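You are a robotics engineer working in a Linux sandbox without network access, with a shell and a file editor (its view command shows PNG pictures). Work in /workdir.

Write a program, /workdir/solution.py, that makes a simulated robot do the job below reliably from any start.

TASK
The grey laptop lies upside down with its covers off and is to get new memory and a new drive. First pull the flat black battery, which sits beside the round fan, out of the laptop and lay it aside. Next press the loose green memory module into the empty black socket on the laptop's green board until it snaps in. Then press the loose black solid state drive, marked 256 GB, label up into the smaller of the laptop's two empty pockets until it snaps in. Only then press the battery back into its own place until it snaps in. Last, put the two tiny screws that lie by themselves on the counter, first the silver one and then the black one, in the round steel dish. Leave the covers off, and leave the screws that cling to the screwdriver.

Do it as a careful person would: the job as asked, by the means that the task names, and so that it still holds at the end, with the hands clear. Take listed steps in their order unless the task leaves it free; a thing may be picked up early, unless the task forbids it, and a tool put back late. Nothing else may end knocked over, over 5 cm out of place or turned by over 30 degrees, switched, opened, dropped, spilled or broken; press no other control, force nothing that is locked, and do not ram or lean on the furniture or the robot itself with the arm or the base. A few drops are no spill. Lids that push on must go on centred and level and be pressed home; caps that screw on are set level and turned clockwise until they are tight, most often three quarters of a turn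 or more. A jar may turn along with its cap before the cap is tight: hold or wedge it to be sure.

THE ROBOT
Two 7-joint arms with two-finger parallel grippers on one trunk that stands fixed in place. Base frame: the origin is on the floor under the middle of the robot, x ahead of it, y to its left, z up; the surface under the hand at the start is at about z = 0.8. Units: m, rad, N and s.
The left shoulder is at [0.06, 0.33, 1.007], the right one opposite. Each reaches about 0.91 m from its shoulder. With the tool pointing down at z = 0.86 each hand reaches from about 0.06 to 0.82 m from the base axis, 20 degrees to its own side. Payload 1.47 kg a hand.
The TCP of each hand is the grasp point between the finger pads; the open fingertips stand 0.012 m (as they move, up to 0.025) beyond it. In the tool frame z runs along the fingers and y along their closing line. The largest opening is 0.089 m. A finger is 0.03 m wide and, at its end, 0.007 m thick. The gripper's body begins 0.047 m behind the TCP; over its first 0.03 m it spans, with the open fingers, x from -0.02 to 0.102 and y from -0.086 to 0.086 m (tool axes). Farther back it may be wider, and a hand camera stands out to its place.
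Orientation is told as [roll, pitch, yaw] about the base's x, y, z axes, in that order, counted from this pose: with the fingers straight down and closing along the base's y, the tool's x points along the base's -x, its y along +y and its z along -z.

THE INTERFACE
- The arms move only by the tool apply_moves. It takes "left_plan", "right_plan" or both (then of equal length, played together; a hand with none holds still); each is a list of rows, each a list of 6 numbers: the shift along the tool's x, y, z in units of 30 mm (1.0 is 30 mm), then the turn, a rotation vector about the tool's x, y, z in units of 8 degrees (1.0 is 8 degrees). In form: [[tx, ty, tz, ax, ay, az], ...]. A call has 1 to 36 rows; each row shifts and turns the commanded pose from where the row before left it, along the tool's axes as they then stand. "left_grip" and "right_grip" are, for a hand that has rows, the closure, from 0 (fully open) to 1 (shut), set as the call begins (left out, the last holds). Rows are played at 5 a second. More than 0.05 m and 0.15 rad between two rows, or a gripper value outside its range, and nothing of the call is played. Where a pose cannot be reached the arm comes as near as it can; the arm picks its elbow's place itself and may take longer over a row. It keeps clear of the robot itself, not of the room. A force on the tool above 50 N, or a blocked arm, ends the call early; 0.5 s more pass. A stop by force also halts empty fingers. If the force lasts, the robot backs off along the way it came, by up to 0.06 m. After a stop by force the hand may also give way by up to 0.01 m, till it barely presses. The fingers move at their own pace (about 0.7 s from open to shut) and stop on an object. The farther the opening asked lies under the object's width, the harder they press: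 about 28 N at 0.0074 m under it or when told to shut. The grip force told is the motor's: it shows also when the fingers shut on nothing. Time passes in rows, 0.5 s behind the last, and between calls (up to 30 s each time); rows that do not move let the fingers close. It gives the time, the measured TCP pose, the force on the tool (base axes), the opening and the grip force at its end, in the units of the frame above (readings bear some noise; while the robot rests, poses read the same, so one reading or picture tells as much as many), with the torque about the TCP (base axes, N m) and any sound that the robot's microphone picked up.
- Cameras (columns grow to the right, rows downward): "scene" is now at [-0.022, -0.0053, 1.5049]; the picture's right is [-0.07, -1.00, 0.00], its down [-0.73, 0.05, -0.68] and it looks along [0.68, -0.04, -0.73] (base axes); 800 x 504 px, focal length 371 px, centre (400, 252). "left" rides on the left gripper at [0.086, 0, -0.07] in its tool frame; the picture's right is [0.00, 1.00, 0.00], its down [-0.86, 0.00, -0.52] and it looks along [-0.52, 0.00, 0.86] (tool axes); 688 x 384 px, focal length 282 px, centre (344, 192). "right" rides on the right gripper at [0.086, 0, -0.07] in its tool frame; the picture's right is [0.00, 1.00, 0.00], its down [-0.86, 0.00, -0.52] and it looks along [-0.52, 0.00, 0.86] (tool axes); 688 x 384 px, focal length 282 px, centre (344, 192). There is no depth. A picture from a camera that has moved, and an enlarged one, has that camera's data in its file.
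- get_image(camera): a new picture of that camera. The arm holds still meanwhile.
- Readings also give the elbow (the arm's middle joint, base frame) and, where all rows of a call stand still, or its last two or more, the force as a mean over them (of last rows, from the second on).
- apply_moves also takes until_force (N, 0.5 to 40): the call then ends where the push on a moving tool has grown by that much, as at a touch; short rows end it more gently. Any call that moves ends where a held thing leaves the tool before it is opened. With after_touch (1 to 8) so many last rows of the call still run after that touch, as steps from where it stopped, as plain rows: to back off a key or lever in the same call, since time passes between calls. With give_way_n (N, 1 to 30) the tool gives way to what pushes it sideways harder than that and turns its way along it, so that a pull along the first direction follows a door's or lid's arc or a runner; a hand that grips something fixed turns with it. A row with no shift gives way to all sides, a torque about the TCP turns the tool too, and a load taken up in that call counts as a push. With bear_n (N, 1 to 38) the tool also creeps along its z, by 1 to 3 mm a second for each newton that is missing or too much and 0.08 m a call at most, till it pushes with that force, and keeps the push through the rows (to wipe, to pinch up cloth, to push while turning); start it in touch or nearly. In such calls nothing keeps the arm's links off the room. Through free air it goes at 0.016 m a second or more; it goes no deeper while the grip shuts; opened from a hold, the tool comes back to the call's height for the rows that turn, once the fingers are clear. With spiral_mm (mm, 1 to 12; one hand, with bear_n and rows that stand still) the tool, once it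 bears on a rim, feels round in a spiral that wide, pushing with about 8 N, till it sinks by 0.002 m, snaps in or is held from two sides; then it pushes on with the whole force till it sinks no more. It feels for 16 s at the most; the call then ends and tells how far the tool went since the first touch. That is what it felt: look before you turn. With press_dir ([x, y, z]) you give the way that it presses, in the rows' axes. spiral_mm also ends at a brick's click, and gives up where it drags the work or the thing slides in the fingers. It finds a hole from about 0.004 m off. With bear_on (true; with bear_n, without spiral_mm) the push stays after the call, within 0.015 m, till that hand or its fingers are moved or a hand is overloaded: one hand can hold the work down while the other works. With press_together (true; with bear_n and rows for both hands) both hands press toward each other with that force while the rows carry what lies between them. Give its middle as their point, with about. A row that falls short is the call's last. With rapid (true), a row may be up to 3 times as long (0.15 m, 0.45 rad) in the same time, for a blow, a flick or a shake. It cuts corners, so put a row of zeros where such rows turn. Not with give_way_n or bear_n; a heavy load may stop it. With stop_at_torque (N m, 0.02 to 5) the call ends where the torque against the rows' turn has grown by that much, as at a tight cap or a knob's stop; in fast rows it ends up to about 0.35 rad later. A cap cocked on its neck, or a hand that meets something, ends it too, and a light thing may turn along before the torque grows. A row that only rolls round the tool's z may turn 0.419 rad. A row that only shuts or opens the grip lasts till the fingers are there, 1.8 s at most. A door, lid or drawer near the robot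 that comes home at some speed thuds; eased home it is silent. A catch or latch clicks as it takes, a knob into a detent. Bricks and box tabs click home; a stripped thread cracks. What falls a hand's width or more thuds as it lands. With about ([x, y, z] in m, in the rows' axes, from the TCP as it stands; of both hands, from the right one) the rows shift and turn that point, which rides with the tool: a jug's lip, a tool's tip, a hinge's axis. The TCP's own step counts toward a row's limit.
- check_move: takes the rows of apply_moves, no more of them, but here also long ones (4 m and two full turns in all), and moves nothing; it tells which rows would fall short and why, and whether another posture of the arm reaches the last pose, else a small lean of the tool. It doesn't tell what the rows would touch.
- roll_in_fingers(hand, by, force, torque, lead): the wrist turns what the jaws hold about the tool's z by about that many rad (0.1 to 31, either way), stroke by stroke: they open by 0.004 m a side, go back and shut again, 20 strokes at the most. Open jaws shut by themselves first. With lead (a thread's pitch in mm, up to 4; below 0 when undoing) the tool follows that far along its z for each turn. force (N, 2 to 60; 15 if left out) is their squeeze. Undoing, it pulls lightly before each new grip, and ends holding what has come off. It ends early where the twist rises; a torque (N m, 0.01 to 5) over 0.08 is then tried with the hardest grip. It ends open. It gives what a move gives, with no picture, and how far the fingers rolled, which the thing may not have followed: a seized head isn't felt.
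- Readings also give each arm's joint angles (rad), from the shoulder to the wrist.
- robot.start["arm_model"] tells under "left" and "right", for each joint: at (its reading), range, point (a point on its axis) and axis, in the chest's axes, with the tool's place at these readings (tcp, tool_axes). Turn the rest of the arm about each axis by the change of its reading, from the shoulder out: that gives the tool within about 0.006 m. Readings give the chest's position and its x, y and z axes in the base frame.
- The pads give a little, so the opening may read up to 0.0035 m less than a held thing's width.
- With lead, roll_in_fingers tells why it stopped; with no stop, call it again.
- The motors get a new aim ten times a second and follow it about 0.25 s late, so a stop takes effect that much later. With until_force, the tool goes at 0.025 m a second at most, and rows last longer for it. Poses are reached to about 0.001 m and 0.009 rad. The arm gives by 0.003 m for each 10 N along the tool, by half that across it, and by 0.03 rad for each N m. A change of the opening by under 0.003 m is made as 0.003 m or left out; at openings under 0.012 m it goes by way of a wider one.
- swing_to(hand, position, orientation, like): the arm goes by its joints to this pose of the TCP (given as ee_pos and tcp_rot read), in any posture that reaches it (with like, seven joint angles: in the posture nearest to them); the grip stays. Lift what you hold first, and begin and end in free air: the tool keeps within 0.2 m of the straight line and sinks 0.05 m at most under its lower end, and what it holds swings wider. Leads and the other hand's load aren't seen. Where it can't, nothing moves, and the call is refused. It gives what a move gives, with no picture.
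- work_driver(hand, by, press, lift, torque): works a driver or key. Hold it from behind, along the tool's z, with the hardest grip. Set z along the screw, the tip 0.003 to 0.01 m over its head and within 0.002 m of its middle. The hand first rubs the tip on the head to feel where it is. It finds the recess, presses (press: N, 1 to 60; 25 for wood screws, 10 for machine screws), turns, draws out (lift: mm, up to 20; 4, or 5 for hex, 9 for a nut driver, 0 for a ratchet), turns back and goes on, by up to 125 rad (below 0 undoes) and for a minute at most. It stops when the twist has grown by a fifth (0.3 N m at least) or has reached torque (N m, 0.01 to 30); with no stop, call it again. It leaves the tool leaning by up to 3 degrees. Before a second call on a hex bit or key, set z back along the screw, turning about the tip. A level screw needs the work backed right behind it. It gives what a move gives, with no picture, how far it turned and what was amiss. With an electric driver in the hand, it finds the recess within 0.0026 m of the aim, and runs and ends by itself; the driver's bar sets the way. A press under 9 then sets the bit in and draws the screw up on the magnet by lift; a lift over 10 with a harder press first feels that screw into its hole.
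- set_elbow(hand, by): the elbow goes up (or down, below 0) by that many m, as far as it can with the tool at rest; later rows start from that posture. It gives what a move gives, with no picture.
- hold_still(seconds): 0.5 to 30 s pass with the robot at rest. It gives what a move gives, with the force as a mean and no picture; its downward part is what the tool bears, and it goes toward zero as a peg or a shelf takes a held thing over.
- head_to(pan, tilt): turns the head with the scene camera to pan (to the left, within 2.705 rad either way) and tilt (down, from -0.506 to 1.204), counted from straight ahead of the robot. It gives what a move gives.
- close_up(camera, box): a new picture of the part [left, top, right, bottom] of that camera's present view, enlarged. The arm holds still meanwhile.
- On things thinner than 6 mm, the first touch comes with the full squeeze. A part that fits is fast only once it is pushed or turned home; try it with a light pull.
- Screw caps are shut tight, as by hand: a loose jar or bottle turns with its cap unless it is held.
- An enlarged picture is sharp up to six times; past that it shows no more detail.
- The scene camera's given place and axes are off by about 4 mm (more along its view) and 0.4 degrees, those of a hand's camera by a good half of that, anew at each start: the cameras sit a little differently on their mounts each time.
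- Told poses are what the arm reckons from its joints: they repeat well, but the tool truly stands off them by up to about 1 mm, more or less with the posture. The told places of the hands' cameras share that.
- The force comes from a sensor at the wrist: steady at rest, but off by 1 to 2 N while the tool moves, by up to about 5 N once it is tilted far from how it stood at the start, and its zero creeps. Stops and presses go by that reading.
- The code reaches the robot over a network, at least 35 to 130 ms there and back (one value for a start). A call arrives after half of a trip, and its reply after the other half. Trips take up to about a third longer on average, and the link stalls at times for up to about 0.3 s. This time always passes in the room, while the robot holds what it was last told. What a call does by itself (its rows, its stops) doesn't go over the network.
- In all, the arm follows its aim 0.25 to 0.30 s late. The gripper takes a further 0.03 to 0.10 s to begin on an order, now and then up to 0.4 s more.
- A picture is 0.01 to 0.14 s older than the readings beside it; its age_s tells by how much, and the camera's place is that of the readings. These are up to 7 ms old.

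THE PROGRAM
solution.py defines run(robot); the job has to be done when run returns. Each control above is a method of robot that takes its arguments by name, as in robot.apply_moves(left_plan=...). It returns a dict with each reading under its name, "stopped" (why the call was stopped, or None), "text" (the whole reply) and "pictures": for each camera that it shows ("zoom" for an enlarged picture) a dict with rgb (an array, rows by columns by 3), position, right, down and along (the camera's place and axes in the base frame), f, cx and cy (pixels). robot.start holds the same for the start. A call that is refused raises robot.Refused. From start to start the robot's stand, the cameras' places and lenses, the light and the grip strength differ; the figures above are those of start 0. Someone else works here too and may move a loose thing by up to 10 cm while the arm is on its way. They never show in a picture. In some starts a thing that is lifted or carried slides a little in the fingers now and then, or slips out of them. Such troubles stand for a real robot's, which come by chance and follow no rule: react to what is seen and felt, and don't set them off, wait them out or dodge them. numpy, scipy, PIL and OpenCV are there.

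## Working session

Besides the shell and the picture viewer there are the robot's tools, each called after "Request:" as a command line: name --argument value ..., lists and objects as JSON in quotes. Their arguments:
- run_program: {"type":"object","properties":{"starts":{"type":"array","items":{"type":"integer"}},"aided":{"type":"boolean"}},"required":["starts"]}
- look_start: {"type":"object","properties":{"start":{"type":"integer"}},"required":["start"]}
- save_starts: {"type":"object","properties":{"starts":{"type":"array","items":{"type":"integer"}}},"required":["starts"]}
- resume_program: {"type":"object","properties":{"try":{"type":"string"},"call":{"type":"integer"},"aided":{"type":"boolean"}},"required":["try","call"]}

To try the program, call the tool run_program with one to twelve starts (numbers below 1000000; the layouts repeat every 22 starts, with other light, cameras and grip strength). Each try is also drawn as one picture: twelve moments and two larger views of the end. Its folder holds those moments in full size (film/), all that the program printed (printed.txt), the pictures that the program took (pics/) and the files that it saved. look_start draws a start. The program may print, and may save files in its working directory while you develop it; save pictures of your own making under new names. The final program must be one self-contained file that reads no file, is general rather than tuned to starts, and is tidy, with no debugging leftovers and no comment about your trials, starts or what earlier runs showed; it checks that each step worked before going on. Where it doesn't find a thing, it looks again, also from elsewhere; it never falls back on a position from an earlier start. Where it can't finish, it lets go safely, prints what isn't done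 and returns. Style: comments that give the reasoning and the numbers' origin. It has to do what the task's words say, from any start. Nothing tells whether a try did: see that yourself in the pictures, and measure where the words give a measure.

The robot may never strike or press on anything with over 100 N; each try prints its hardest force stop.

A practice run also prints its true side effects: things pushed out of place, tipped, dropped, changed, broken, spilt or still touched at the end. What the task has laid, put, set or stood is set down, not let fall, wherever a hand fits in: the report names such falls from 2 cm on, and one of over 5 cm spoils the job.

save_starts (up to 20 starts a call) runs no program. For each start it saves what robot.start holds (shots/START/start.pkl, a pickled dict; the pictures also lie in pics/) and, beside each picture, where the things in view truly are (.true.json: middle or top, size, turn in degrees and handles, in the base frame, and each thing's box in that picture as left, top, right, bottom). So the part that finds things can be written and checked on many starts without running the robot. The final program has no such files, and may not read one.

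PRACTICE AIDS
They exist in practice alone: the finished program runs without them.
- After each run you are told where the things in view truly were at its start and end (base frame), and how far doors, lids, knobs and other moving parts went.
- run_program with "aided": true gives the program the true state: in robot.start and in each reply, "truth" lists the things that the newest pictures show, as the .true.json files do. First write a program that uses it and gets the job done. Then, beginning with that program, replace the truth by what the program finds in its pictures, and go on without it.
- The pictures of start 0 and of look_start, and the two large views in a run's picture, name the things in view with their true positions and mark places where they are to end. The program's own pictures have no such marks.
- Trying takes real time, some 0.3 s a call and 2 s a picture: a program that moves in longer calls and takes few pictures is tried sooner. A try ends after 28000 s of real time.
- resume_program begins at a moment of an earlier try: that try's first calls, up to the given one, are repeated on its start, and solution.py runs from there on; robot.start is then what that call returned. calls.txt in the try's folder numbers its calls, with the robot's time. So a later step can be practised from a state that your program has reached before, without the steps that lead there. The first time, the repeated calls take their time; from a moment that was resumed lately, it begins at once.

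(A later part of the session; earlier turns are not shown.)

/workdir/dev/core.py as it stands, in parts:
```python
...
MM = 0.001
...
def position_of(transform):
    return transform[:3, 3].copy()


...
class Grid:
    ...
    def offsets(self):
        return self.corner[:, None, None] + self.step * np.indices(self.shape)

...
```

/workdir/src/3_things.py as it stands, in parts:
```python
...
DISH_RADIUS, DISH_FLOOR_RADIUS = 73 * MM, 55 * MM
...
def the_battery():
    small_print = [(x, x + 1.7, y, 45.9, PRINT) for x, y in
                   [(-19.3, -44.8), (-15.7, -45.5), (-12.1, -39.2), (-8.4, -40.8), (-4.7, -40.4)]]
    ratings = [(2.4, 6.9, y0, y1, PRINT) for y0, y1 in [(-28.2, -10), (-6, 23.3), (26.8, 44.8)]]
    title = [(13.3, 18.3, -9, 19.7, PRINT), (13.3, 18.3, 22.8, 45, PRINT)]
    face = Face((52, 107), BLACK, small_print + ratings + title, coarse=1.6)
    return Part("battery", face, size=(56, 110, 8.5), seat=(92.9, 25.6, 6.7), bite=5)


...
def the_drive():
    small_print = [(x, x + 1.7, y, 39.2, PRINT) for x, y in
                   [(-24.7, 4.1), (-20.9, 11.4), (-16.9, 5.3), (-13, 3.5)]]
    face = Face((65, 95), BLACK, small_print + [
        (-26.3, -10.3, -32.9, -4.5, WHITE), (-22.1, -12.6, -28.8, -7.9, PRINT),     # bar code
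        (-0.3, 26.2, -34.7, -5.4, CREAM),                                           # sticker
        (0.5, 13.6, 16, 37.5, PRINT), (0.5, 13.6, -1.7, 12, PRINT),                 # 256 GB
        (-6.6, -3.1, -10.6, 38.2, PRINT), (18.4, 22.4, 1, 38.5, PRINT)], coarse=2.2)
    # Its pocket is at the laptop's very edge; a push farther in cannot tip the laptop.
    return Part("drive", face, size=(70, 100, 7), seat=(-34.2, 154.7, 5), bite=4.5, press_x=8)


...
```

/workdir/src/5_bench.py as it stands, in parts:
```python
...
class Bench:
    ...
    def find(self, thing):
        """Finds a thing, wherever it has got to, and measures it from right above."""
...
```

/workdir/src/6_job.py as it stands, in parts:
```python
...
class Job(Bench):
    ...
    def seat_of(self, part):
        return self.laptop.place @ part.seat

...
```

```bash
cd /workdir && cat src/5_bench.py
```

```text
# ------------------------------------------------------------------ looking

class Bench:
    """Finds the things on the counter and keeps track of where they are."""

    def __init__(self, robot):
        self.link = Link(robot)
        self.arms = [Arm(self.link, "right", -1), Arm(self.link, "left", 1)]
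        self.counter = 0.8      # as told, until it is measured
        self.laptop, self.dish = the_laptop(), the_dish()
        self.battery, self.module, self.drive = the_battery(), the_module(), the_drive()
        self.holder = None      # the arm that holds something
        self.steadier = None    # the arm that holds the laptop down
        self.chart = None       # the grid of the counter and its corner map

    def other(self, arm):
        return self.arms[1 - self.arms.index(arm)]

    def nearer(self, point):
        return min(self.arms, key=lambda arm: apart(arm.shoulder, point))

    def at_level(self, point, level):
        return np.array([point[0], point[1], self.counter + level])

    def off_case(self, points):
        """How far points lie outside the laptop's outline; below 0 inside."""
        inside = apply(inv(self.laptop.place), points)[..., :2] - CASE_MIDDLE
        return (abs(inside) - CASE_SIZE / 2).max(-1)

    def room(self, points):
        """How far points lie from the laptop and the dish."""
        return np.minimum(self.off_case(points), apart(points, position_of(self.dish.place)) - DISH_RADIUS)

    def travel(self, arm, hand, opening=None):
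        # At this height the fingertips pass 20 mm over the dish, the tallest thing.
        arm.travel(hand, self.counter + DISH_TOP + 0.045, opening=opening)

    def park(self, arm):
        """Takes a hand out to its side, clear of the work and of the head's view."""
        rest = pose((0.3, 0.55 * arm.side, self.counter + 0.2), (0, 0, np.pi))
        if norm(position_of(arm.pose) - position_of(rest)) > 0.02:
            self.travel(arm, rest)

    def go(self, arm, hand, opening=None):
        if self.other(arm) is not self.steadier:
            self.park(self.other(arm))
        self.travel(arm, hand, opening)

    def look(self, point, distance, span, yaw=None, lean=0.0, aside=0.0, arm=None):
        """A hand's view of a point from above; it leans more where the arm falls short."""
        arm = arm or self.holder or self.nearer(point)
        outward = arm.bearing(point) + np.pi
        # Half a turn shows the same; with the camera outward the arm reaches farthest.
        yaws = [outward] if yaw is None else [outward + wrapped(2 * (yaw - outward)) / 2, outward]
        for more in (0, 0.2, 0.4, 0.6):
            for heading in yaws:
                hand = arm.viewpoint(point, distance, heading, lean + more) @ pose((0, aside, 0))
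                if arm.reaches(hand):
                    self.go(arm, hand)
                    return arm.picture(point, span)
        raise Trouble("a place to look at is out of reach")

    def look_around(self, point, distance, span):
        """Four views of a point, from above and from three sides about 0.4 rad off."""
        return [self.look(point, distance, span, lean=lean, aside=aside * distance)
                for lean, aside in [(0.25, -0.4), (0.25, 0.4), (-0.35, 0), (0, 0)]]

    def sweep(self, middle, size, distance=0.32):
        """Views all over an area, half a picture apart, so that each spot is in about four."""
        spacing = np.array([0.31, 0.5]) * distance
        xs, ys = (middle[i] + np.linspace(-0.5, 0.5, round(size[i] / spacing[i]) + 1) * size[i]
                  for i in (0, 1))
        for row, y in enumerate(ys):
            for x in xs[::-1] if row % 2 else xs:
                point = self.at_level((x, y), 0)
                if x > 0.2 and apart(self.nearer(point).shoulder, point) < 0.85:
                    yield self.look(point, distance, 0.72 * distance, yaw=0)

    def work_area(self):
        """Middle and size of the counter's part beside and behind the laptop that the hands reach."""
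        middle = (0.45, 0) if self.laptop.place is None else apply(self.laptop.place, (*CASE_MIDDLE, 0))
        return self.at_level((middle[0] + 0.09, middle[1]), 0), np.array([0.4, 1.12])

    def wide_views(self, thing):
        """Ever wider looks: over where a thing was, from the head, then all over by hand."""
        if thing.place is not None:
            yield self.look(position_of(thing.place), 0.36, 0.4)
        if self.holder is None:
            for arm in self.arms:
                self.park(arm)
        for pan in (0, -0.55, 0.55):
            # Enlarged twice and tilted so, the picture runs from 0.25 to 1.05 m ahead.
            self.link.call("head_to", pan=pan, tilt=0.92)
            rows, columns = self.link.robot.start["pictures"]["scene"]["rgb"].shape[:2]
            box = [columns // 4, rows // 4, 3 * columns // 4, 3 * rows // 4]
            yield View(self.link.call("close_up", camera="scene", box=box)["pictures"]["zoom"])
        if self.holder is None:
            yield from self.sweep(*self.work_area(), distance=0.4)

    def sight(self, thing, view, guess, size=0.04, turn=0.26, **options):
        """The thing's pose if the view shows it near the guess, else None."""
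        start = thing.face.search(view, guess, size, turn) if size else guess
        place, score = thing.face.fit(view, start, **options)
        if score < thing.enough or abs(place[2, 3] - guess[2, 3]) > 0.05 or tilt_of(place) > 1:
            return None
        # A tilt under 1.5 degrees is within the error of a single view.
        return levelled(place) if tilt_of(place) < 0.026 else place

    def guesses(self, thing):
        if thing.place is not None:
            yield levelled(thing.place)
        for view in self.wide_views(thing):
            # This area holds all that either hand can reach ahead of the robot.
            guess = thing.face.search(view, pose(self.at_level((0.55, 0), thing.level)), np.array([0.7, 1.5]))
            if thing.face.fit(view, guess, may_tilt=False)[1] > 0.85 * thing.enough:
                yield guess

    def find(self, thing):
        """Finds a thing, wherever it has got to, and measures it from right above."""
        options = {"turn": np.pi, "may_tilt": thing is not self.laptop}
        distance = 0.27 if thing is self.dish else 0.2
        for guess in self.guesses(thing):
            if apart(self.nearer(position_of(guess)).shoulder, position_of(guess)) > 0.9:
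                continue
            for _ in range(3):
                view = self.look(position_of(guess), distance, thing.span, yaw_of(guess))
                place = self.sight(thing, view, guess, size=0.07, **options)
                if place is None:
                    break
                if apart(position_of(place), position_of(guess)) < 8 * MM:
                    thing.place = place
                    thing.face.learn(view, place)
                    return
                guess = levelled(place)
        raise Trouble(f"the {thing.name} is nowhere to be seen")

    def calibrate(self, arm):
        """Finds how the camera sits on a hand: from all sides the board must be in one place."""
        board, sightings = self.laptop.place, []
        outward = arm.bearing(position_of(board)) + np.pi
        for distance, turn, lean in [(0.2, 0, 0), (0.34, 0, 0), (0.22, 1.5, 0.5), (0.22, 1.5, -0.4),
                                     (0.22, 0, -0.4), (0.22, -1.5, -0.4), (0.22, -1.5, 0.5)]:
            view = self.look(position_of(board), distance, self.laptop.span, outward + turn, lean, arm=arm)
            place = self.sight(self.laptop, view, board, turn=0)
            if place is None:
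                raise Trouble("the laptop's board is not where it was")
            sightings.append((view.told, inv(view.camera) @ place))
        marks = np.array([(x, y, 0) for x in (-0.045, 0.045) for y in (-0.06, 0.06)])
        usual_error = np.array([3, 3, 6, 4, 4, 4]) * MM     # of a mount, in m and rad

        def unpack(values):
            return pose(values[:3], values[3:6]), board @ pose(values[6:9], (0, 0, values[9]))

        def misfit(values):
            """In units of 0.5 mm, by which the arm's own reckoning is off."""
            mount, place = unpack(values)
            errors = [values[:6] / usual_error]
            for told, relative in sightings:
                seen, due = apply(relative, marks), apply(inv(told @ mount) @ place, marks)
                errors.append((seen - due * seen[:, 2:] / due[:, 2:])[:, :2].ravel() / (0.5 * MM))
            return np.concatenate(errors)

        result = least_squares(misfit, np.zeros(10), x_scale=MM)
        if np.std(result.fun) > 2:
            raise Trouble("the views of the board disagree")
        arm.mount, self.laptop.place = unpack(result.x)
        self.counter = self.laptop.place[2, 3] - BOARD_LEVEL

    def chart_area(self, middle, size, distance=0.32):
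        grid = Grid(pose(self.at_level(middle, SCREW_MIDDLE)), size + 0.06, distance / 400)
        return grid, corner_map(list(self.sweep(middle, size, distance)), grid)

    def survey(self):
        self.find(self.laptop)
        for arm in self.arms:
            self.calibrate(arm)
        self.find(self.dish)
        self.chart = self.chart_area(*self.work_area())

    def free_place(self, part, arm):
        """The clear place on the counter that is nearest to a part's seat."""
        grid, corners = self.chart
        points, seat = grid.points(), self.laptop.place @ part.seat
        # Grain stays under 5 on the map and a screw reaches 10; what is unseen counts as taken.
        taken = np.where(self.room(points) < 0, 5, np.nan_to_num(np.maximum(corners - 5, 0), nan=5))
        # 45 mm stay free at its sides, for the fingers, and 30 mm at its ends.
        rows, columns = np.int32((part.size[:2] + (0.09, 0.06)) / grid.step)
        # One screw in that area weighs as much as half a metre more to go.
        cost = 50 * cv2.blur(np.float32(taken), (columns, rows)) + apart(points, position_of(seat))
        # Glass does not show, but level with the laptop's far half there is surely counter.
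        depth = points[..., 0] - apply(self.laptop.place, (*CASE_MIDDLE, 0))[0]
        cost[(depth < 0.02) | (depth > CASE_SIZE[0] / 2) | (apart(points, arm.shoulder) > 0.62)] = np.inf
        return pose(self.at_level(grid.point(peak(-cost)), part.size[2]), (0, 0, yaw_of(seat)))

    @staticmethod
    def specks(grid, corners, allowed, most):
        """The spots of a corner map that stand out most from all within 8 to 16 mm of them."""
        corners = np.float32(np.nan_to_num(corners) * allowed)
        scores = corners / (cv2.dilate(corners, ring(8 * MM, 16 * MM, grid.step)) + 0.5)
        points = grid.points()
        for _ in range(most):
            if scores.max() < 1.4:
                return
            point = points[peak(scores)]
            scores[apart(points, point) < 12 * MM] = 0
            yield point

    def screw_at(self, point):
        """The screw that lies by itself on the counter at a point, or None."""
        point = self.at_level(point, SCREW_MIDDLE)
        found = lone_speck(self.look_around(point, 0.19, 0.075), point)
        return found and Screw(*found)

    def loose_screws(self, chart, known):
        """The screws that a chart shows, other than the known ones, each checked from close by."""
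        grid, corners = chart
        for point in self.specks(grid, corners, self.room(grid.points()) > 6 * MM, most=8):
            if all(apart(point, screw.point) > 10 * MM for screw in known):
                screw = self.screw_at(point)
                if screw:
                    yield screw

    def screws_in_dish(self):
        """Where screws lie on the floor of the dish."""
        self.find(self.dish)
        middle = self.at_level(position_of(self.dish.place), DISH_FLOOR + 2 * MM)
        views, grid = self.look_around(middle, 0.25, 0.15), Grid(pose(middle), 0.13, 0.5 * MM)
        on_floor = norm(grid.offsets(), axis=0) < DISH_FLOOR_RADIUS
        return [point for point in self.specks(grid, corner_map(views, grid), on_floor, most=4)
                if lone_speck(views, point)]
```

```bash
cd /workdir && cat src/6_job.py; cat dev/hook.py; cat dev/build.sh
```

```text
# ------------------------------------------------------------------ handling

class Job(Bench):
    """The steps of the job. Each begins by looking, so it can be taken again after any trouble."""

    def __init__(self, robot):
        super().__init__(robot)
        self.held, self.held_width, self.in_hand = None, 0.0, np.eye(4)
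        self.screws, self.in_dish = [], []

    @staticmethod
    def lower(arm, hand, gap, beyond, touch=2.0):
        """Lines up this gap over a pose, then sinks at 2.5 mm/s; tells whether it touched.

        The arm stops 0.25 s late, which at that speed adds little more than 1 N.
        """
        arm.move(raised(hand, gap), pace=0.01, within=0.5 * MM)
        return arm.shift(-(gap + beyond) * UP, pace=0.5 * MM, touch=touch)

    def hold(self, arm, thing):
        self.holder, self.held, self.held_width = arm, thing, arm.opening

    def holds(self):
        """Empty fingers close by 8 mm on a part and shut on a screw, whose shank reads 2 mm."""
        return self.holder is not None and self.holder.opening > max(self.held_width - 6 * MM, MM)

    def check_hold(self):
        if not self.holds():
            raise Trouble("the fingers are empty")

    def let_go(self):
        """Opens by 4 mm a side, which no neighbour is nearer than, and lifts the hand clear."""
        arm, self.holder = self.holder, None
        arm.grip(arm.opening + 8 * MM)
        arm.shift(0.03 * UP, pace=0.008)

    # -- the battery, the memory module and the drive

    def seat_of(self, part):
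        return self.laptop.place @ part.seat

    def off_seat(self, part):
        """How far the part's worst corner lies beside its seat, and how far above it."""
        corners = part.size * [(x, y, 0) for x in (-0.5, 0.5) for y in (-0.5, 0.5)]
        offsets = apply(inv(self.seat_of(part)) @ part.place, corners) - corners
        return norm(offsets[:, :2], axis=1).max(), offsets[:, 2].max()

    def lies_on_seat(self, part):
        """Until it is pressed, a part rests on its catches, up to 3 mm high."""
        beside, above = self.off_seat(part)
        return beside < 4 * MM and above < 5 * MM

    def snapped(self):
        return self.link.heard.rfind("snap") > self.link.heard.rfind("pop")

    def glance(self, arm, part, guess):
        """Measures a part from where the hand is, between or under its fingers."""
        view = arm.picture(position_of(guess), part.span, with_fingers=True)
        place = self.sight(part, view, guess)
        if place is None:
            raise Trouble(f"the {part.name} is not where it should be")
        part.place = place

    def glance_at_laptop(self, arm):
        """Measures the laptop again, for it creeps when pressed; a strip of its board will do."""
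        view = arm.picture(position_of(self.laptop.place), 0.25, with_fingers=True)
        place = self.sight(self.laptop, view, self.laptop.place, size=0, may_tilt=False, least_seen=0.1)
        if place is None or norm(position_of(place) - position_of(self.laptop.place)) > 4 * MM:
            hand = arm.pose
            self.find(self.laptop)
            self.go(arm, hand)
        else:
            self.laptop.place = place

    def choose_grip(self, part, destination):
        """The arm, width and grip to take a part with; each miss moves on to the next grip."""
        choices = []
        for width, grip in part.grips():
            # The open fingers' outer corners: 4.5 mm of play and 7.5 mm of finger a side.
            fingers = [(x, side * (width / 2 + 0.012), 0) for x in (-0.012, 0.012) for side in (-1, 1)]
            if self.room(position_of(part.place)) > 0 > self.room(apply(part.place @ grip, fingers)).min():
                continue
            ways = []
            for way in (grip, grip @ turned(np.pi)):
                hands = [part.place @ way, destination @ way]
                # The camera's housing stands out 0.1 m and has to point away from a helping hand.
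                if self.steadier and apart(apply(hands[0], (-0.1, 0, 0)), self.steadier.tips) < 0.1:
                    continue
                ways += [(max(map(arm.strain, hands)), arm, width, way) for arm in self.arms
                         if arm is not self.steadier and all(map(arm.reaches, hands))]
            if ways:
                choices.append(min(ways, key=lambda way: way[0])[1:])
        if not choices:
            raise Trouble(f"no hand can get at the {part.name}")
        return choices[part.misses % len(choices)]

    def take(self, part, destination):
        """Grips a part that has just been found and lifts it free."""
        arm, width, grip = self.choose_grip(part, destination)
        opening = width + 9 * MM
        self.go(arm, part.place @ grip @ pose(0.035 * UP), opening)
        self.glance(arm, part, part.place)
        hand = part.place @ grip
        part.misses += 1
        # The tips sink by this much as they close. On the counter they feel for its surface,
        # so as to catch a thin card's edge without pinching the soft mat under it.
        sink = finger_reach(width) - finger_reach(opening)
        on_counter = part.place[2, 3] - part.size[2] < self.counter + 4 * MM
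        spare = part.size[2] - part.bite if on_counter else 0
        arm.move(hand @ pose(part.bite * UP), pace=0.01, within=0.5 * MM)
        depth = part.bite + (sink + spare + 3 * MM if on_counter else 0)
        if arm.shift(-depth * hand[:3, 2], pace=0.5 * MM, touch=2):
            height = (inv(hand) @ arm.pose)[2, 3] + sink + spare
            if height > part.bite - MM:
                raise Trouble(f"a finger lands on something beside the {part.name}")
            hand = hand @ pose(height * UP)
        arm.move(hand, pace=0.003, within=0.5 * MM)
        # 8 mm under the width gives the full squeeze, and empty fingers stay off the surface.
        if abs(arm.grip(width - 8 * MM) - width) > 3 * MM:
            raise Trouble(f"the fingers miss the {part.name}")
        part.misses = 0
        self.hold(arm, part)
        self.in_hand = inv(arm.pose) @ part.place
        # A seat lets go at 35 N at the most, and the arm gives by up to 20 mm under that pull.
        if arm.shift(0.02 * UP, pace=0.003, touch=38):
            arm.move(hand, pace=0.003)
            self.let_go()
            raise Trouble(f"the {part.name} does not come free")
        self.check_hold()

    def carry(self, part, destination):
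        """Carries the held part low and level to over a place, and sees how it now sits."""
        arm = self.holder
        here = position_of(arm.pose @ self.in_hand)
        way = np.linspace(here, position_of(destination), 20)
        by_dish = apart(way, position_of(self.dish.place)).min() < DISH_RADIUS + 0.075
        level = (DISH_TOP if by_dish else CASE_TOP) + 8 * MM + part.size[2]
        for point, yaw in [(here, yaw_of(arm.pose @ self.in_hand)), (way[-1], yaw_of(destination))]:
            arm.move(pose(self.at_level(point, level), (0, 0, yaw)) @ inv(self.in_hand), pace=0.02)
        self.check_hold()
        self.glance(arm, part, arm.pose @ self.in_hand)
        self.in_hand = inv(arm.pose) @ part.place

    def set_down(self, part, destination, highest):
        """Lowers the held part till it touches, at most so high over the place, and lets go."""
        arm, hand = self.holder, destination @ inv(self.in_hand)
        touched = self.lower(arm, hand, highest + 2 * MM, 5 * MM)
        if not touched or arm.pose[2, 3] - hand[2, 3] > highest:
            raise Trouble(f"the {part.name} does not come to rest at the height of its place")
        part.place = destination
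        self.let_go()
        self.glance(arm, part, destination)

    def touch_down(self, arm, tips, yaw, lean=0.0):
        """Rests the shut fingers on a point."""
        hand = pose(tips, (0, lean, yaw)) @ pose(finger_reach(0) * UP)
        if norm(position_of(arm.pose) - position_of(hand)) > 0.06:
            self.go(arm, raised(hand, 0.03))
        arm.grip(0)
        if not self.lower(arm, hand, 3 * MM + 0.012 * abs(lean), 6 * MM):
            raise Trouble("the fingers find nothing to press on")

    @staticmethod
    def push(arm, force, done=lambda: False):
        """Pushes down by about 3 N a step, up to a force; gives the shift that was commanded.

        Under load the arm springs outward and would shove the laptop along, so each step also
        takes back the drift and yields 0.3 mm to each newton from the side.
        """
        anchor, total = position_of(arm.pose), np.zeros(3)
        while not done() and arm.force[2] < force and total[2] > -0.03:
            sideways = 0.7 * (anchor - position_of(arm.pose)) + 0.3 * MM * arm.force
            step = np.array([*np.clip(sideways[:2], -1.5 * MM, 1.5 * MM), -1.5 * MM])
            arm.shift(step)
            total += step
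        return total

    def press_home(self, arm, part):
        """Presses a part that lies on its seat till it snaps; push fits take 35 N at the most."""
        self.touch_down(arm, apply(part.place, (part.press_x, 0, 0)), yaw_of(arm.pose))
        arm.shift(-self.push(arm, 37, self.snapped), pace=0.004)
        arm.shift(0.025 * UP)
        arm.grip(0.08)

    def steady_laptop(self):
        """Holds the laptop down with one hand: it weighs less than the battery's catch holds."""
        tips = apply(self.laptop.place, STEADYING_SPOT)
        toward = position_of(self.battery.place) - tips
        arm = min(self.arms, key=lambda arm: arm.shoulder @ toward)
        # Its camera points away from the battery, and it leans away to leave the other hand room.
        self.touch_down(arm, tips, np.arctan2(toward[1], toward[0]), lean=-0.3)
        self.steadier = arm
        self.push(arm, 10)

    def take_battery_out(self):
        battery = self.battery
        if self.holder is None:
            first_sight = not battery.face.photographed
            self.find(self.laptop)
            if first_sight:
                battery.place = self.seat_of(battery)
            self.find(battery)
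            if first_sight:
                battery.seat = inv(self.laptop.place) @ battery.place
            if self.lies_on_seat(battery):
                self.steady_laptop()
            arm = self.other(self.steadier) if self.steadier else self.nearer(position_of(battery.place))
            self.take(battery, self.free_place(battery, arm))
        aside = self.free_place(battery, self.holder)
        self.carry(battery, aside)
        # From here on the place counts as taken, by the battery or by what kept it from lying flat.
        grid, corners = self.chart
        corners[apart(grid.points(), position_of(aside)) < 0.03] = np.nan
        self.set_down(battery, aside, highest=5 * MM)
        self.steadier = None

    def fit_in(self, part):
        if self.holder is None:
            self.find(self.laptop)
            self.find(part)
            if self.snapped() and self.lies_on_seat(part):
                return
            self.take(part, self.seat_of(part))
        arm = self.holder
        self.carry(part, self.seat_of(part))
        self.glance_at_laptop(arm)
        # The drive's pocket has no room for fingers: they meet its walls 8 mm over the seat.
        self.set_down(part, self.seat_of(part), highest=(10 if part is self.drive else 5) * MM)
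        if not self.snapped():
            if not self.lies_on_seat(part):
                raise Trouble(f"the {part.name} lies beside its seat")
            self.press_home(arm, part)
            self.glance(arm, part, self.seat_of(part))
        self.glance_at_laptop(arm)
        if not (self.snapped() and self.lies_on_seat(part)):
            raise Trouble(f"the {part.name} has not snapped in")

    # -- the screws

    def tell_screws_apart(self):
        """Finds both loose screws; the silver one is about twice as bright as the black one."""
        self.screws = []
        for screw in self.loose_screws(self.chart, self.screws):
            self.screws.append(screw)
            if len(self.screws) == 2:
                self.screws.sort(key=lambda screw: -screw.brightness)
                self.in_dish = self.screws_in_dish()
                return
        self.find(self.dish)
        self.chart = self.chart_area(*self.work_area(), distance=0.26)
        raise Trouble("fewer than two loose screws are to be seen")

    def find_screw(self, screw):
        """Looks for a screw where it was, around there, then all over; tells whether it is found."""
        others = [other for other in self.screws if other is not screw]
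        found = self.room(screw.point) > 0 and self.screw_at(screw.point)
        for area, distance in [((screw.point, np.array([0.24, 0.24])), 0.24), (self.work_area(), 0.32)]:
            found = found or next(self.loose_screws(self.chart_area(*area, distance), others), None)
        if found:
            screw.point = found.point
        return bool(found)

    def pose_in_dish(self, arm):
        """The hand pose for setting a screw on the dish's floor, or None if it is out of reach."""
        middle = self.at_level(position_of(self.dish.place), DISH_FLOOR)
        # 25 mm from the middle the fingers clear the wall; they keep 28 mm from the other screw.
        points = [middle + apply(turned(angle), (0.025, 0, 0)) for angle in np.arange(12) * np.pi / 6]
        free = [point for point in points if all(apart(point, screw) > 0.028 for screw in self.in_dish)]
        return arm.leaning_to(min(free or points, key=lambda point: apart(point, arm.shoulder)))

    def pinch(self, screw):
        """Picks a screw off the counter, with the fingers turned to where they have room."""
        opening = 17 * MM
        fingers = [(x, y, 0) for x in (-0.013, 0.013) for y in (-0.022, 0.022)]
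        hands = [pose(self.at_level(screw.point, finger_reach(opening)), (0, 0, yaw))
                 for yaw in yaw_of(self.laptop.place) + np.arange(8) * np.pi / 4]
        ways = sorted(((arm.strain(hand) - 50 * min(self.room(apply(hand, fingers)).min(), 0.01), arm, hand)
                       for arm in self.arms for hand in hands
                       if arm.reaches(hand) and self.pose_in_dish(arm) is not None), key=lambda way: way[0])
        if not ways:
            raise Trouble("no hand reaches both the screw and the dish")
        _, arm, hand = ways[screw.misses % len(ways[:4])]
        screw.misses += 1
        self.go(arm, raised(hand, 0.035), opening)
        # The mat adds 2 mm to the counter; a touch any higher is on the screw or on something else.
        if not self.lower(arm, hand, 10 * MM, 4 * MM) or arm.tips[2] > self.counter + 4 * MM:
            raise Trouble("the fingers do not come down on the counter beside the screw")
        # Just off the surface they close without dragging the mat.
        arm.shift(0.8 * MM * UP)
        if not MM < arm.grip(0) < 9 * MM:
            raise Trouble("the fingers miss the screw")
        self.hold(arm, screw)
        screw.misses, screw.lifted = 0, True
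        arm.move(raised(hand, DISH_TOP + 3 * MM), pace=0.008)
        self.check_hold()

    def way_round(self, start, end):
        """The shortest way that keeps beside the laptop, where a lost screw could do harm."""
        corners = [apply(self.laptop.place, (*(CASE_MIDDLE + (CASE_SIZE / 2 + 0.045) * side), 0))
                   for side in [(1, 1), (1, -1)]]
        ways = [[start, *via, end] for via in [[], corners[:1], corners[1:], corners, corners[::-1]]]
        margin = min(0.02, self.off_case(start) - 2 * MM, self.off_case(end) - 2 * MM)
        return next((way for way in ways
                     if self.off_case(np.linspace(way[:-1], way[1:], 30)).min() > margin), ways[0])[1:]

    def set_in_dish(self, screw):
        arm = self.holder
        for point in self.way_round(arm.tips, position_of(self.dish.place))[:-1]:
            hand = arm.leaning_to(self.at_level(point, DISH_TOP + 3 * MM))
            if hand is not None:
                arm.move(hand, pace=0.02)
        for _ in range(2):
            hand, expected = self.pose_in_dish(arm), self.dish.place
            if hand is None:
                raise Trouble("the dish is out of reach")
            # The screw's end and a leaning finger's corner hang up to 7 mm under the tips' middle.
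            over = raised(hand, DISH_TOP - DISH_FLOOR + 12 * MM)
            away = self.at_level(arm.tips, 0) - self.at_level(position_of(expected), 0)
            if norm(away) > DISH_RADIUS + 0.05:
                arm.move(pose(away / norm(away) * 0.1 - 9 * MM * UP) @ over, pace=0.02)
            arm.travel(over, over[2, 3], pace=0.02)
            self.check_hold()
            place = self.sight(self.dish, arm.picture(position_of(expected), 0.3, with_fingers=True), expected)
            if place is not None and apart(position_of(place), position_of(expected)) < 5 * MM:
                break
            self.find(self.dish)
            self.in_dish = [apply(self.dish.place @ inv(expected), point) for point in self.in_dish]
        if not self.lower(arm, hand, 12 * MM, 5 * MM) or arm.pose[2, 3] > hand[2, 3] + 10 * MM:
            raise Trouble("the fingers do not come down on the floor of the dish")
        screw.point, screw.released = arm.tips, self.holds()
        self.let_go()

    def has_arrived(self):
        """Whether the dish shows one screw more than before."""
        points = self.screws_in_dish()
        if len(points) <= len(self.in_dish):
            return False
        self.in_dish = points
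        return True

    def clear_away(self, number):
        screw = self.screws[number]
        if self.holder is None:
            if screw.lifted and self.has_arrived():
                return
            if not self.find_screw(screw):
                # Let go on the dish's floor and nowhere on the counter, it is lost in the sheen.
                if screw.released:
                    return
                raise Trouble("the screw is nowhere to be seen")
            self.pinch(screw)
        self.set_in_dish(screw)
        if not self.has_arrived():
            raise Trouble("the screw does not show in the dish")

    # -- after trouble

    def recover(self):
        """Notes where a thing left the fingers, and lifts the hands off whatever they touch."""
        if self.holder is not None and not self.holds():
            if isinstance(self.held, Screw):
                self.held.point = self.holder.tips
            else:
                last = self.holder.pose @ self.in_hand
                self.held.place = pose(self.at_level(position_of(last), self.held.level), (0, 0, yaw_of(last)))
            self.holder = None
        self.steadier = None
        for arm in self.arms:
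            rise = self.counter + DISH_TOP + 3 * MM - arm.tips[2]
            if rise > 0:
                if arm is not self.holder and arm.force[2] < 3:
                    arm.grip(arm.opening + 9 * MM)
                arm.shift(rise * UP, pace=0.008)

    def persist(self, step, tries=6):
        """Takes a step till it has worked; the last trouble is passed on."""
        self.link.heard = ""
        for left in reversed(range(tries)):
            try:
                return step()
            except Trouble:
                self.recover()
                if not left:
                    raise

    def finish(self):
        """Sets down whatever is still held, right under the hand, and takes the hands away."""
        if self.holder is not None:
            self.holder.shift((self.counter - self.holder.tips[2]) * UP, pace=MM, touch=3)
            self.let_go()
        for arm in self.arms:
            self.park(arm)


def run(robot):
    job = Job(robot)
    steps = [
        ("find the laptop and the dish", job.survey),
        ("take the battery out", job.take_battery_out),
        ("fit the memory module", lambda: job.fit_in(job.module)),
        ("fit the drive", lambda: job.fit_in(job.drive)),
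        ("put the battery back", lambda: job.fit_in(job.battery)),
        ("find the two screws", job.tell_screws_apart),
        ("put the silver screw in the dish", lambda: job.clear_away(0)),
        ("put the black screw in the dish", lambda: job.clear_away(1)),
    ]
    try:
        while steps:
            job.persist(steps[0][1])
            steps.pop(0)
        print("All steps are done.")
    except Trouble as trouble:
        print(f"Stopped, as {trouble}. Not done: {'; '.join(name for name, _ in steps)}.")
    try:
        job.persist(job.finish, tries=2)
    except Trouble as trouble:
        print(f"The hands are not back at rest, as {trouble}.")

# ---- dev harness
import builtins as _b, pickle as _pk, json as _json, time as _time
np.set_printoptions(precision=1,suppress=True,linewidth=200)
def log(*a):
    with open('log.txt','a') as f: _b.print(*a,file=f)
def fmt(T): return f"{position_of(T)*1000} {np.degrees(angles_of(T))}"
_call=Link.call
def _spy(self,control,**k):
    r=_call(self,control,**k);self.n=getattr(self,'n',0)+1
    if control=='apply_moves':
        for h in('left','right'):
            if h+'_plan' in k:
                log(f"  #{self.n} {h[0]} n{len(k[h+'_plan'])} t{r['clock']}",np.array(r[h+'_ee_pos'])*1000,np.degrees(r[h+'_tcp_rot']),'F',r[h+'_wrist_force'],'w %.1f'%(r[h+'_grip_width']*1000),'q7',r[h+'_joint angles'][6],'U' if 'until_force' in k else '',(r['stopped'] or '')[28:80],r.get('heard') or '')
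    else: log(f"  #{self.n} {control} {k} {r.get('heard') or ''}")
    return r
Link.call=_spy
_fit=Face.fit
def _fitspy(self,view,place,*a,**k):
    p,s=_fit(self,view,place,*a,**k);log(f"    fit {self.size[0]*1000:.0f} {fmt(p)} {s:.2f}");return p,s
Face.fit=_fitspy
def keep(name,obj):
    def plain(o):
        if isinstance(o,View): return dict(o.__dict__)
        if isinstance(o,(list,tuple)): return [plain(x) for x in o]
        return o
    _pk.dump(plain(obj),open(name+'.pkl','wb'))
def _wrap(cls,name,show=None):
    f=getattr(cls,name)
    def g(self,*a,**k):
        log(f"> {name}",*[getattr(x,'name',None) or '' for x in a],f"@{getattr(self.link,'n',0)}")
        try: r=f(self,*a,**k)
        except Trouble as t:
            log(f"! {name} TROUBLE {t}");raise
        if show: log(f"< {name}",show(self,r,*a))
        return r
    setattr(cls,name,g)
for _n in 'survey take_battery_out fit_in tell_screws_apart clear_away take carry steady_laptop press_home pinch set_in_dish recover finish set_down'.split(): _wrap(Job,_n)
_wrap(Job,'find',lambda s,r,t:t.name+' '+fmt(t.place))
_wrap(Job,'calibrate',lambda s,r,a:fmt(a.mount)+' board '+fmt(s.laptop.place))
_wrap(Job,'glance',lambda s,r,a,p,g:p.name+' inhand '+fmt(inv(a.pose)@p.place)+' seat '+fmt(inv(s.seat_of(p))@p.place))
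_wrap(Job,'lies_on_seat',lambda s,r,p:f"{p.name} {r} snapped={s.snapped()} "+fmt(inv(s.seat_of(p))@p.place))
_wrap(Job,'screw_at',lambda s,r,p:f"{p*1000} -> {r and (r.point*1000,round(float(r.brightness)))}")
_wrap(Job,'screws_in_dish',lambda s,r:f"{[p*1000 for p in r]}")
_rfit=Rim.fit
def _rspy(self,*a,**k):
    p,s=_rfit(self,*a,**k);log(f"    rim {fmt(p)} {s:.2f}");return p,s
Rim.fit=_rspy
#!/bin/bash
cd /workdir; cat src/[0-9]_*.py > dev/core.py; cat dev/core.py "$@" > solution.py; python3 -m py_compile solution.py && wc -l solution.py
```

```bash
cd /workdir && mkdir -p backup && cp -r src backup/src_v1 && ls runs && ls runs/011_start104 && grep -v "^  #\|^    fit" runs/011_start104/log.txt | cut -c1-200; nproc; free -g
```

```text
003_start0
004_start0
005_start0
006_start0
007_start0
008_start1
008_start10
008_start11
008_start12
008_start2
008_start3
008_start4
008_start5
008_start6
008_start7
008_start8
008_start9
009_start1
010_start100
010_start101
010_start102
010_start103
011_start104
calls.txt
film
film.png
log.txt
pics
printed.txt
solution.py
> survey @0
> find laptop @0
< find laptop [466.7 -44.8 814.5] [0.  0.  5.1]
> calibrate right @8
< calibrate [ 0.  -0.5 -0.4] [ 0.  -0.1 -0.1] board [466.  -44.4 814.2] [0.  0.  5.1]
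> calibrate left @22
< calibrate [0.1 2.5 2.7] [-0.  -0.2  0.2] board [465.7 -46.1 814.5] [0.  0.  4.9]
> find dish @37
    rim [729.  -70.  842.5] [0. 0. 0.] 0.74
    rim [739.  -68.  842.5] [0. 0. 0.] 0.63
    rim [741.  -70.  842.5] [0. 0. 0.] 0.80
< find dish [741.  -70.  842.5] [0. 0. 0.]
> take_battery_out @126
> find laptop @126
< find laptop [466.3 -45.  813.8] [0.  0.  5.1]
> find battery @129
< find battery [557.3 -11.2 823.2] [0.  0.  5.2]
> lies_on_seat battery @131
< lies_on_seat battery True snapped=False [ 0. -0.  0.] [0. 0. 0.]
> steady_laptop @131
> take battery  @143
> glance right battery  @145
< glance battery inhand [  0.4  -0.3 -52.9] [ -0.2  -0.  -90.2] seat [-0.3 -0.9 -0.9] [ 0.   0.  -0.1]
> carry battery  @154
> glance right battery  @156
< glance battery inhand [ -0.3  -0.1 -17.7] [  0.1  -0.3 -90.2] seat [  -9.2 -319.    15.6] [ 0.   0.  -0.2]
> set_down battery  @157
> glance right battery  @164
< glance battery inhand [  0.2  -0.6 -46.9] [ -0.   -0.3 -90. ] seat [  -8.3 -317.8  -11.5] [0.  0.  0.6]
> fit_in memory module @165
> find laptop @165
< find laptop [466.2 -44.6 814. ] [0. 0. 5.]
> find memory module @170
< find memory module [ 492.7 -251.6  805.8] [ 0.   0.  -8.9]
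> take memory module  @177
> glance right memory module  @179
< glance memory module inhand [  2.8   0.1 -52.4] [   0.2   -0.1 -179.8] seat [  42.3 -217.8  -15.5] [  0.    0.  -13.8]
> carry memory module  @186
! carry TROUBLE stopped in row 5 (right hand): the held thing left the tool; the commanded pose is now the measured one
! fit_in TROUBLE stopped in row 5 (right hand): the held thing left the tool; the commanded pose is now the measured one
> recover @188
> fit_in memory module @190
> find laptop @190
< find laptop [465.6 -44.3 814.1] [0.  0.  5.1]
> find memory module @193
< find memory module [ 476.6 -187.3  805.6] [  0.    0.  -10.2]
> take memory module  @197
> glance right memory module  @199
< glance memory module inhand [ -0.8  -0.5 -57. ] [ 0.4  0.1 90.2] seat [  32.  -152.1  -15. ] [  0.    0.  -15.1]
> carry memory module  @210
> glance right memory module  @212
< glance memory module inhand [ -1.2  -0.4 -21.8] [ 0.1  0.1 89.9] seat [ 1.7  0.7 14.1] [0.  0.  0.1]
> set_down memory module  @214
> glance right memory module  @221
< glance memory module inhand [ -1.1   0.8 -53.9] [ 0.3 -0.1 90. ] seat [0.4 0.1 0.4] [0.  0.  0.2]
> lies_on_seat memory module @222
< lies_on_seat memory module True snapped=False [0.4 0.1 0.4] [0.  0.  0.2]
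> press_home right memory module @222
> glance right memory module  @234
< glance memory module inhand [ -0.3  -0.2 -50. ] [ 0.4 -0.  90.1] seat [-0.2  0.1  0.1] [0.  0.  0.3]
> lies_on_seat memory module @236
< lies_on_seat memory module True snapped=True [0.  0.4 0. ] [0.  0.  0.1]
> fit_in drive @236
> find laptop @236
< find laptop [465.9 -45.5 813.2] [0.  0.  5.1]
> find drive @239
< find drive [540.4 340.2 806. ] [0.  0.  0.1]
> take drive  @246
> glance left drive  @248
< glance drive inhand [ -0.8  -0.2 -49.6] [ -0.   -0.2 -89.7] seat [142.4 222.4 -12.4] [ 0.   0.  -5.1]
> carry drive  @260
> glance left drive  @262
< glance drive inhand [ -0.4  -0.3 -15.9] [  0.4   0.4 -89.8] seat [ 0.9 -0.4 19.1] [ 0.   0.  -0.4]
> set_down drive  @264
> glance left drive  @269
< glance drive inhand [ -0.1  -0.5 -52.6] [  0.3   0.4 -89.8] seat [-0.1 -0.1  0.1] [0.  0.  0.1]
> lies_on_seat drive @270
< lies_on_seat drive True snapped=False [-0.1 -0.1  0.1] [0.  0.  0.1]
> press_home left drive @270
> glance left drive  @280
< glance drive inhand [ -1.1   7.9 -49.6] [ -0.5   0.1 -90.1] seat [ 0.5 -1.6  0.5] [0.  0.  0.2]
> lies_on_seat drive @282
< lies_on_seat drive True snapped=True [ 0.4 -1.   0.2] [0.  0.  0.1]
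> fit_in battery @282
> find laptop @282
< find laptop [466.7 -45.8 814.4] [0.  0.  5.4]
> find battery @286
< find battery [ 578.1 -327.3  811.8] [0.  0.  5.9]
> take battery  @288
> glance right battery  @290
< glance battery inhand [ -1.   -0.8 -53.4] [-0.1 -0.  89.7] seat [ -10.5 -315.6  -13. ] [0.  0.  0.3]
> carry battery  @302
> glance right battery  @304
< glance battery inhand [  0.2  -0.1 -17.7] [-0.   0.4 89.9] seat [ 0.7 -0.1 15.7] [0.  0.  0.1]
> set_down battery  @306
> glance right battery  @313
< glance battery inhand [ -0.9  -0.7 -50.8] [ 0.4  0.4 90.1] seat [-0.6  0.9 -1.1] [0.  0.  0.2]
> lies_on_seat battery @314
< lies_on_seat battery True snapped=False [-0.6  0.9 -1.1] [0.  0.  0.2]
> press_home right battery @314
> glance right battery  @323
< glance battery inhand [  0.1   0.3 -48.7] [ 0.3 -0.2 90.3] seat [-0.1  1.4 -0.8] [0.  0.  0.4]
> lies_on_seat battery @325
< lies_on_seat battery True snapped=True [-0.2  1.4 -0.6] [0.  0.  0.4]
> tell_screws_apart @325
> screw_at  @325
< screw_at [ 620.4 -238.2  803. ] -> (array([ 620. , -239.4,  803. ]), 102)
> screw_at  @338
< screw_at [ 713.2 -155.   803. ] -> None
> screw_at  @350
< screw_at [ 710.8 -419.   803. ] -> None
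> screw_at  @362
< screw_at [553.2 221.8 803. ] -> None
> screw_at  @375
< screw_at [481.2 227.4 803. ] -> (array([480.4, 227.5, 803. ]), 201)
> screws_in_dish @387
> find dish @387
    rim [741.  -70.  842.5] [0. 0. 0.] 0.81
< find dish [741.  -70.  842.5] [0. 0. 0.]
< screws_in_dish []
> clear_away  @398
> screw_at  @398
< screw_at [480.4 227.5 803. ] -> (array([480.8, 227.4, 803. ]), 197)
> pinch  @411
> set_in_dish  @421
    rim [736.  -69.  842.5] [0. 0. 0.] 0.57
> find dish @426
    rim [739.  -72.  842.5] [0. 0. 0.] 0.82
< find dish [739.  -72.  842.5] [0. 0. 0.]
    rim [736.  -69.  842.5] [0. 0. 0.] 0.56
> screws_in_dish @438
> find dish @438
    rim [741.  -69.  842.5] [0. 0. 0.] 0.79
< find dish [741.  -69.  842.5] [0. 0. 0.]
< screws_in_dish [array([719., -58., 817.]), array([741. , -69.5, 817. ])]
> clear_away  @450
> screw_at  @450
< screw_at [ 620.  -239.4  803. ] -> (array([ 620. , -240.2,  803. ]), 117)
> pinch  @462
> set_in_dish  @472
    rim [739.  -69.  842.5] [0. 0. 0.] 0.62
> screws_in_dish @483
> find dish @483
    rim [741.  -68.  842.5] [0. 0. 0.] 0.79
< find dish [741.  -68.  842.5] [0. 0. 0.]
< screws_in_dish [array([720. , -80.5, 817. ]), array([719.5, -57. , 817. ]), array([740.5, -69.5, 817. ])]
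> finish @494
2
               total        used        free      shared  buff/cache   available
Mem:               3           0           3           0           0           3
Swap:              0           0           0
```

```bash
cd /workdir && python3 - <<'EOF'
import re
def sub(path, old, new):
    s=open(path).read(); assert s.count(old)==1,(path,old,s.count(old)); open(path,'w').write(s.replace(old,new))
sub('src/3_things.py','seat=(92.9, 25.6, 6.7)','seat=(93.1, 26.4, 6.7)')
sub('src/3_things.py','seat=(-34.2, 154.7, 5)','seat=(-33.9, 153.8, 5)')
sub('src/5_bench.py','''        on_floor = norm(grid.offsets(), axis=0) < DISH_FLOOR_RADIUS
''','''        # In the very middle the streaks of its sheen meet, which looks like a speck.
        radius = norm(grid.offsets(), axis=0)
        on_floor = (5 * MM < radius) & (radius < DISH_FLOOR_RADIUS)
''')
sub('src/6_job.py','''            first_sight = not battery.face.photographed
            self.find(self.laptop)
            if first_sight:
                battery.place = self.seat_of(battery)
            self.find(battery)
            if first_sight:
                battery.seat = inv(self.laptop.place) @ battery.place
''','''            self.find(self.laptop)
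            if battery.place is None:
                battery.place = self.seat_of(battery)
            self.find(battery)
''')
sub('src/6_job.py','position_of(expected)) < 5 * MM:','position_of(expected)) < 10 * MM:')
s=open('dev/hook.py').read()
s=s.replace("'q7',r[h+'_joint angles'][6],","'q7',r[h+'_joint angles'][6],'E',np.array(r[h+'_elbow'])*1000,")
open('dev/hook.py','w').write(s)
EOF
dev/build.sh dev/hook.py
```

```text
1267 solution.py
```

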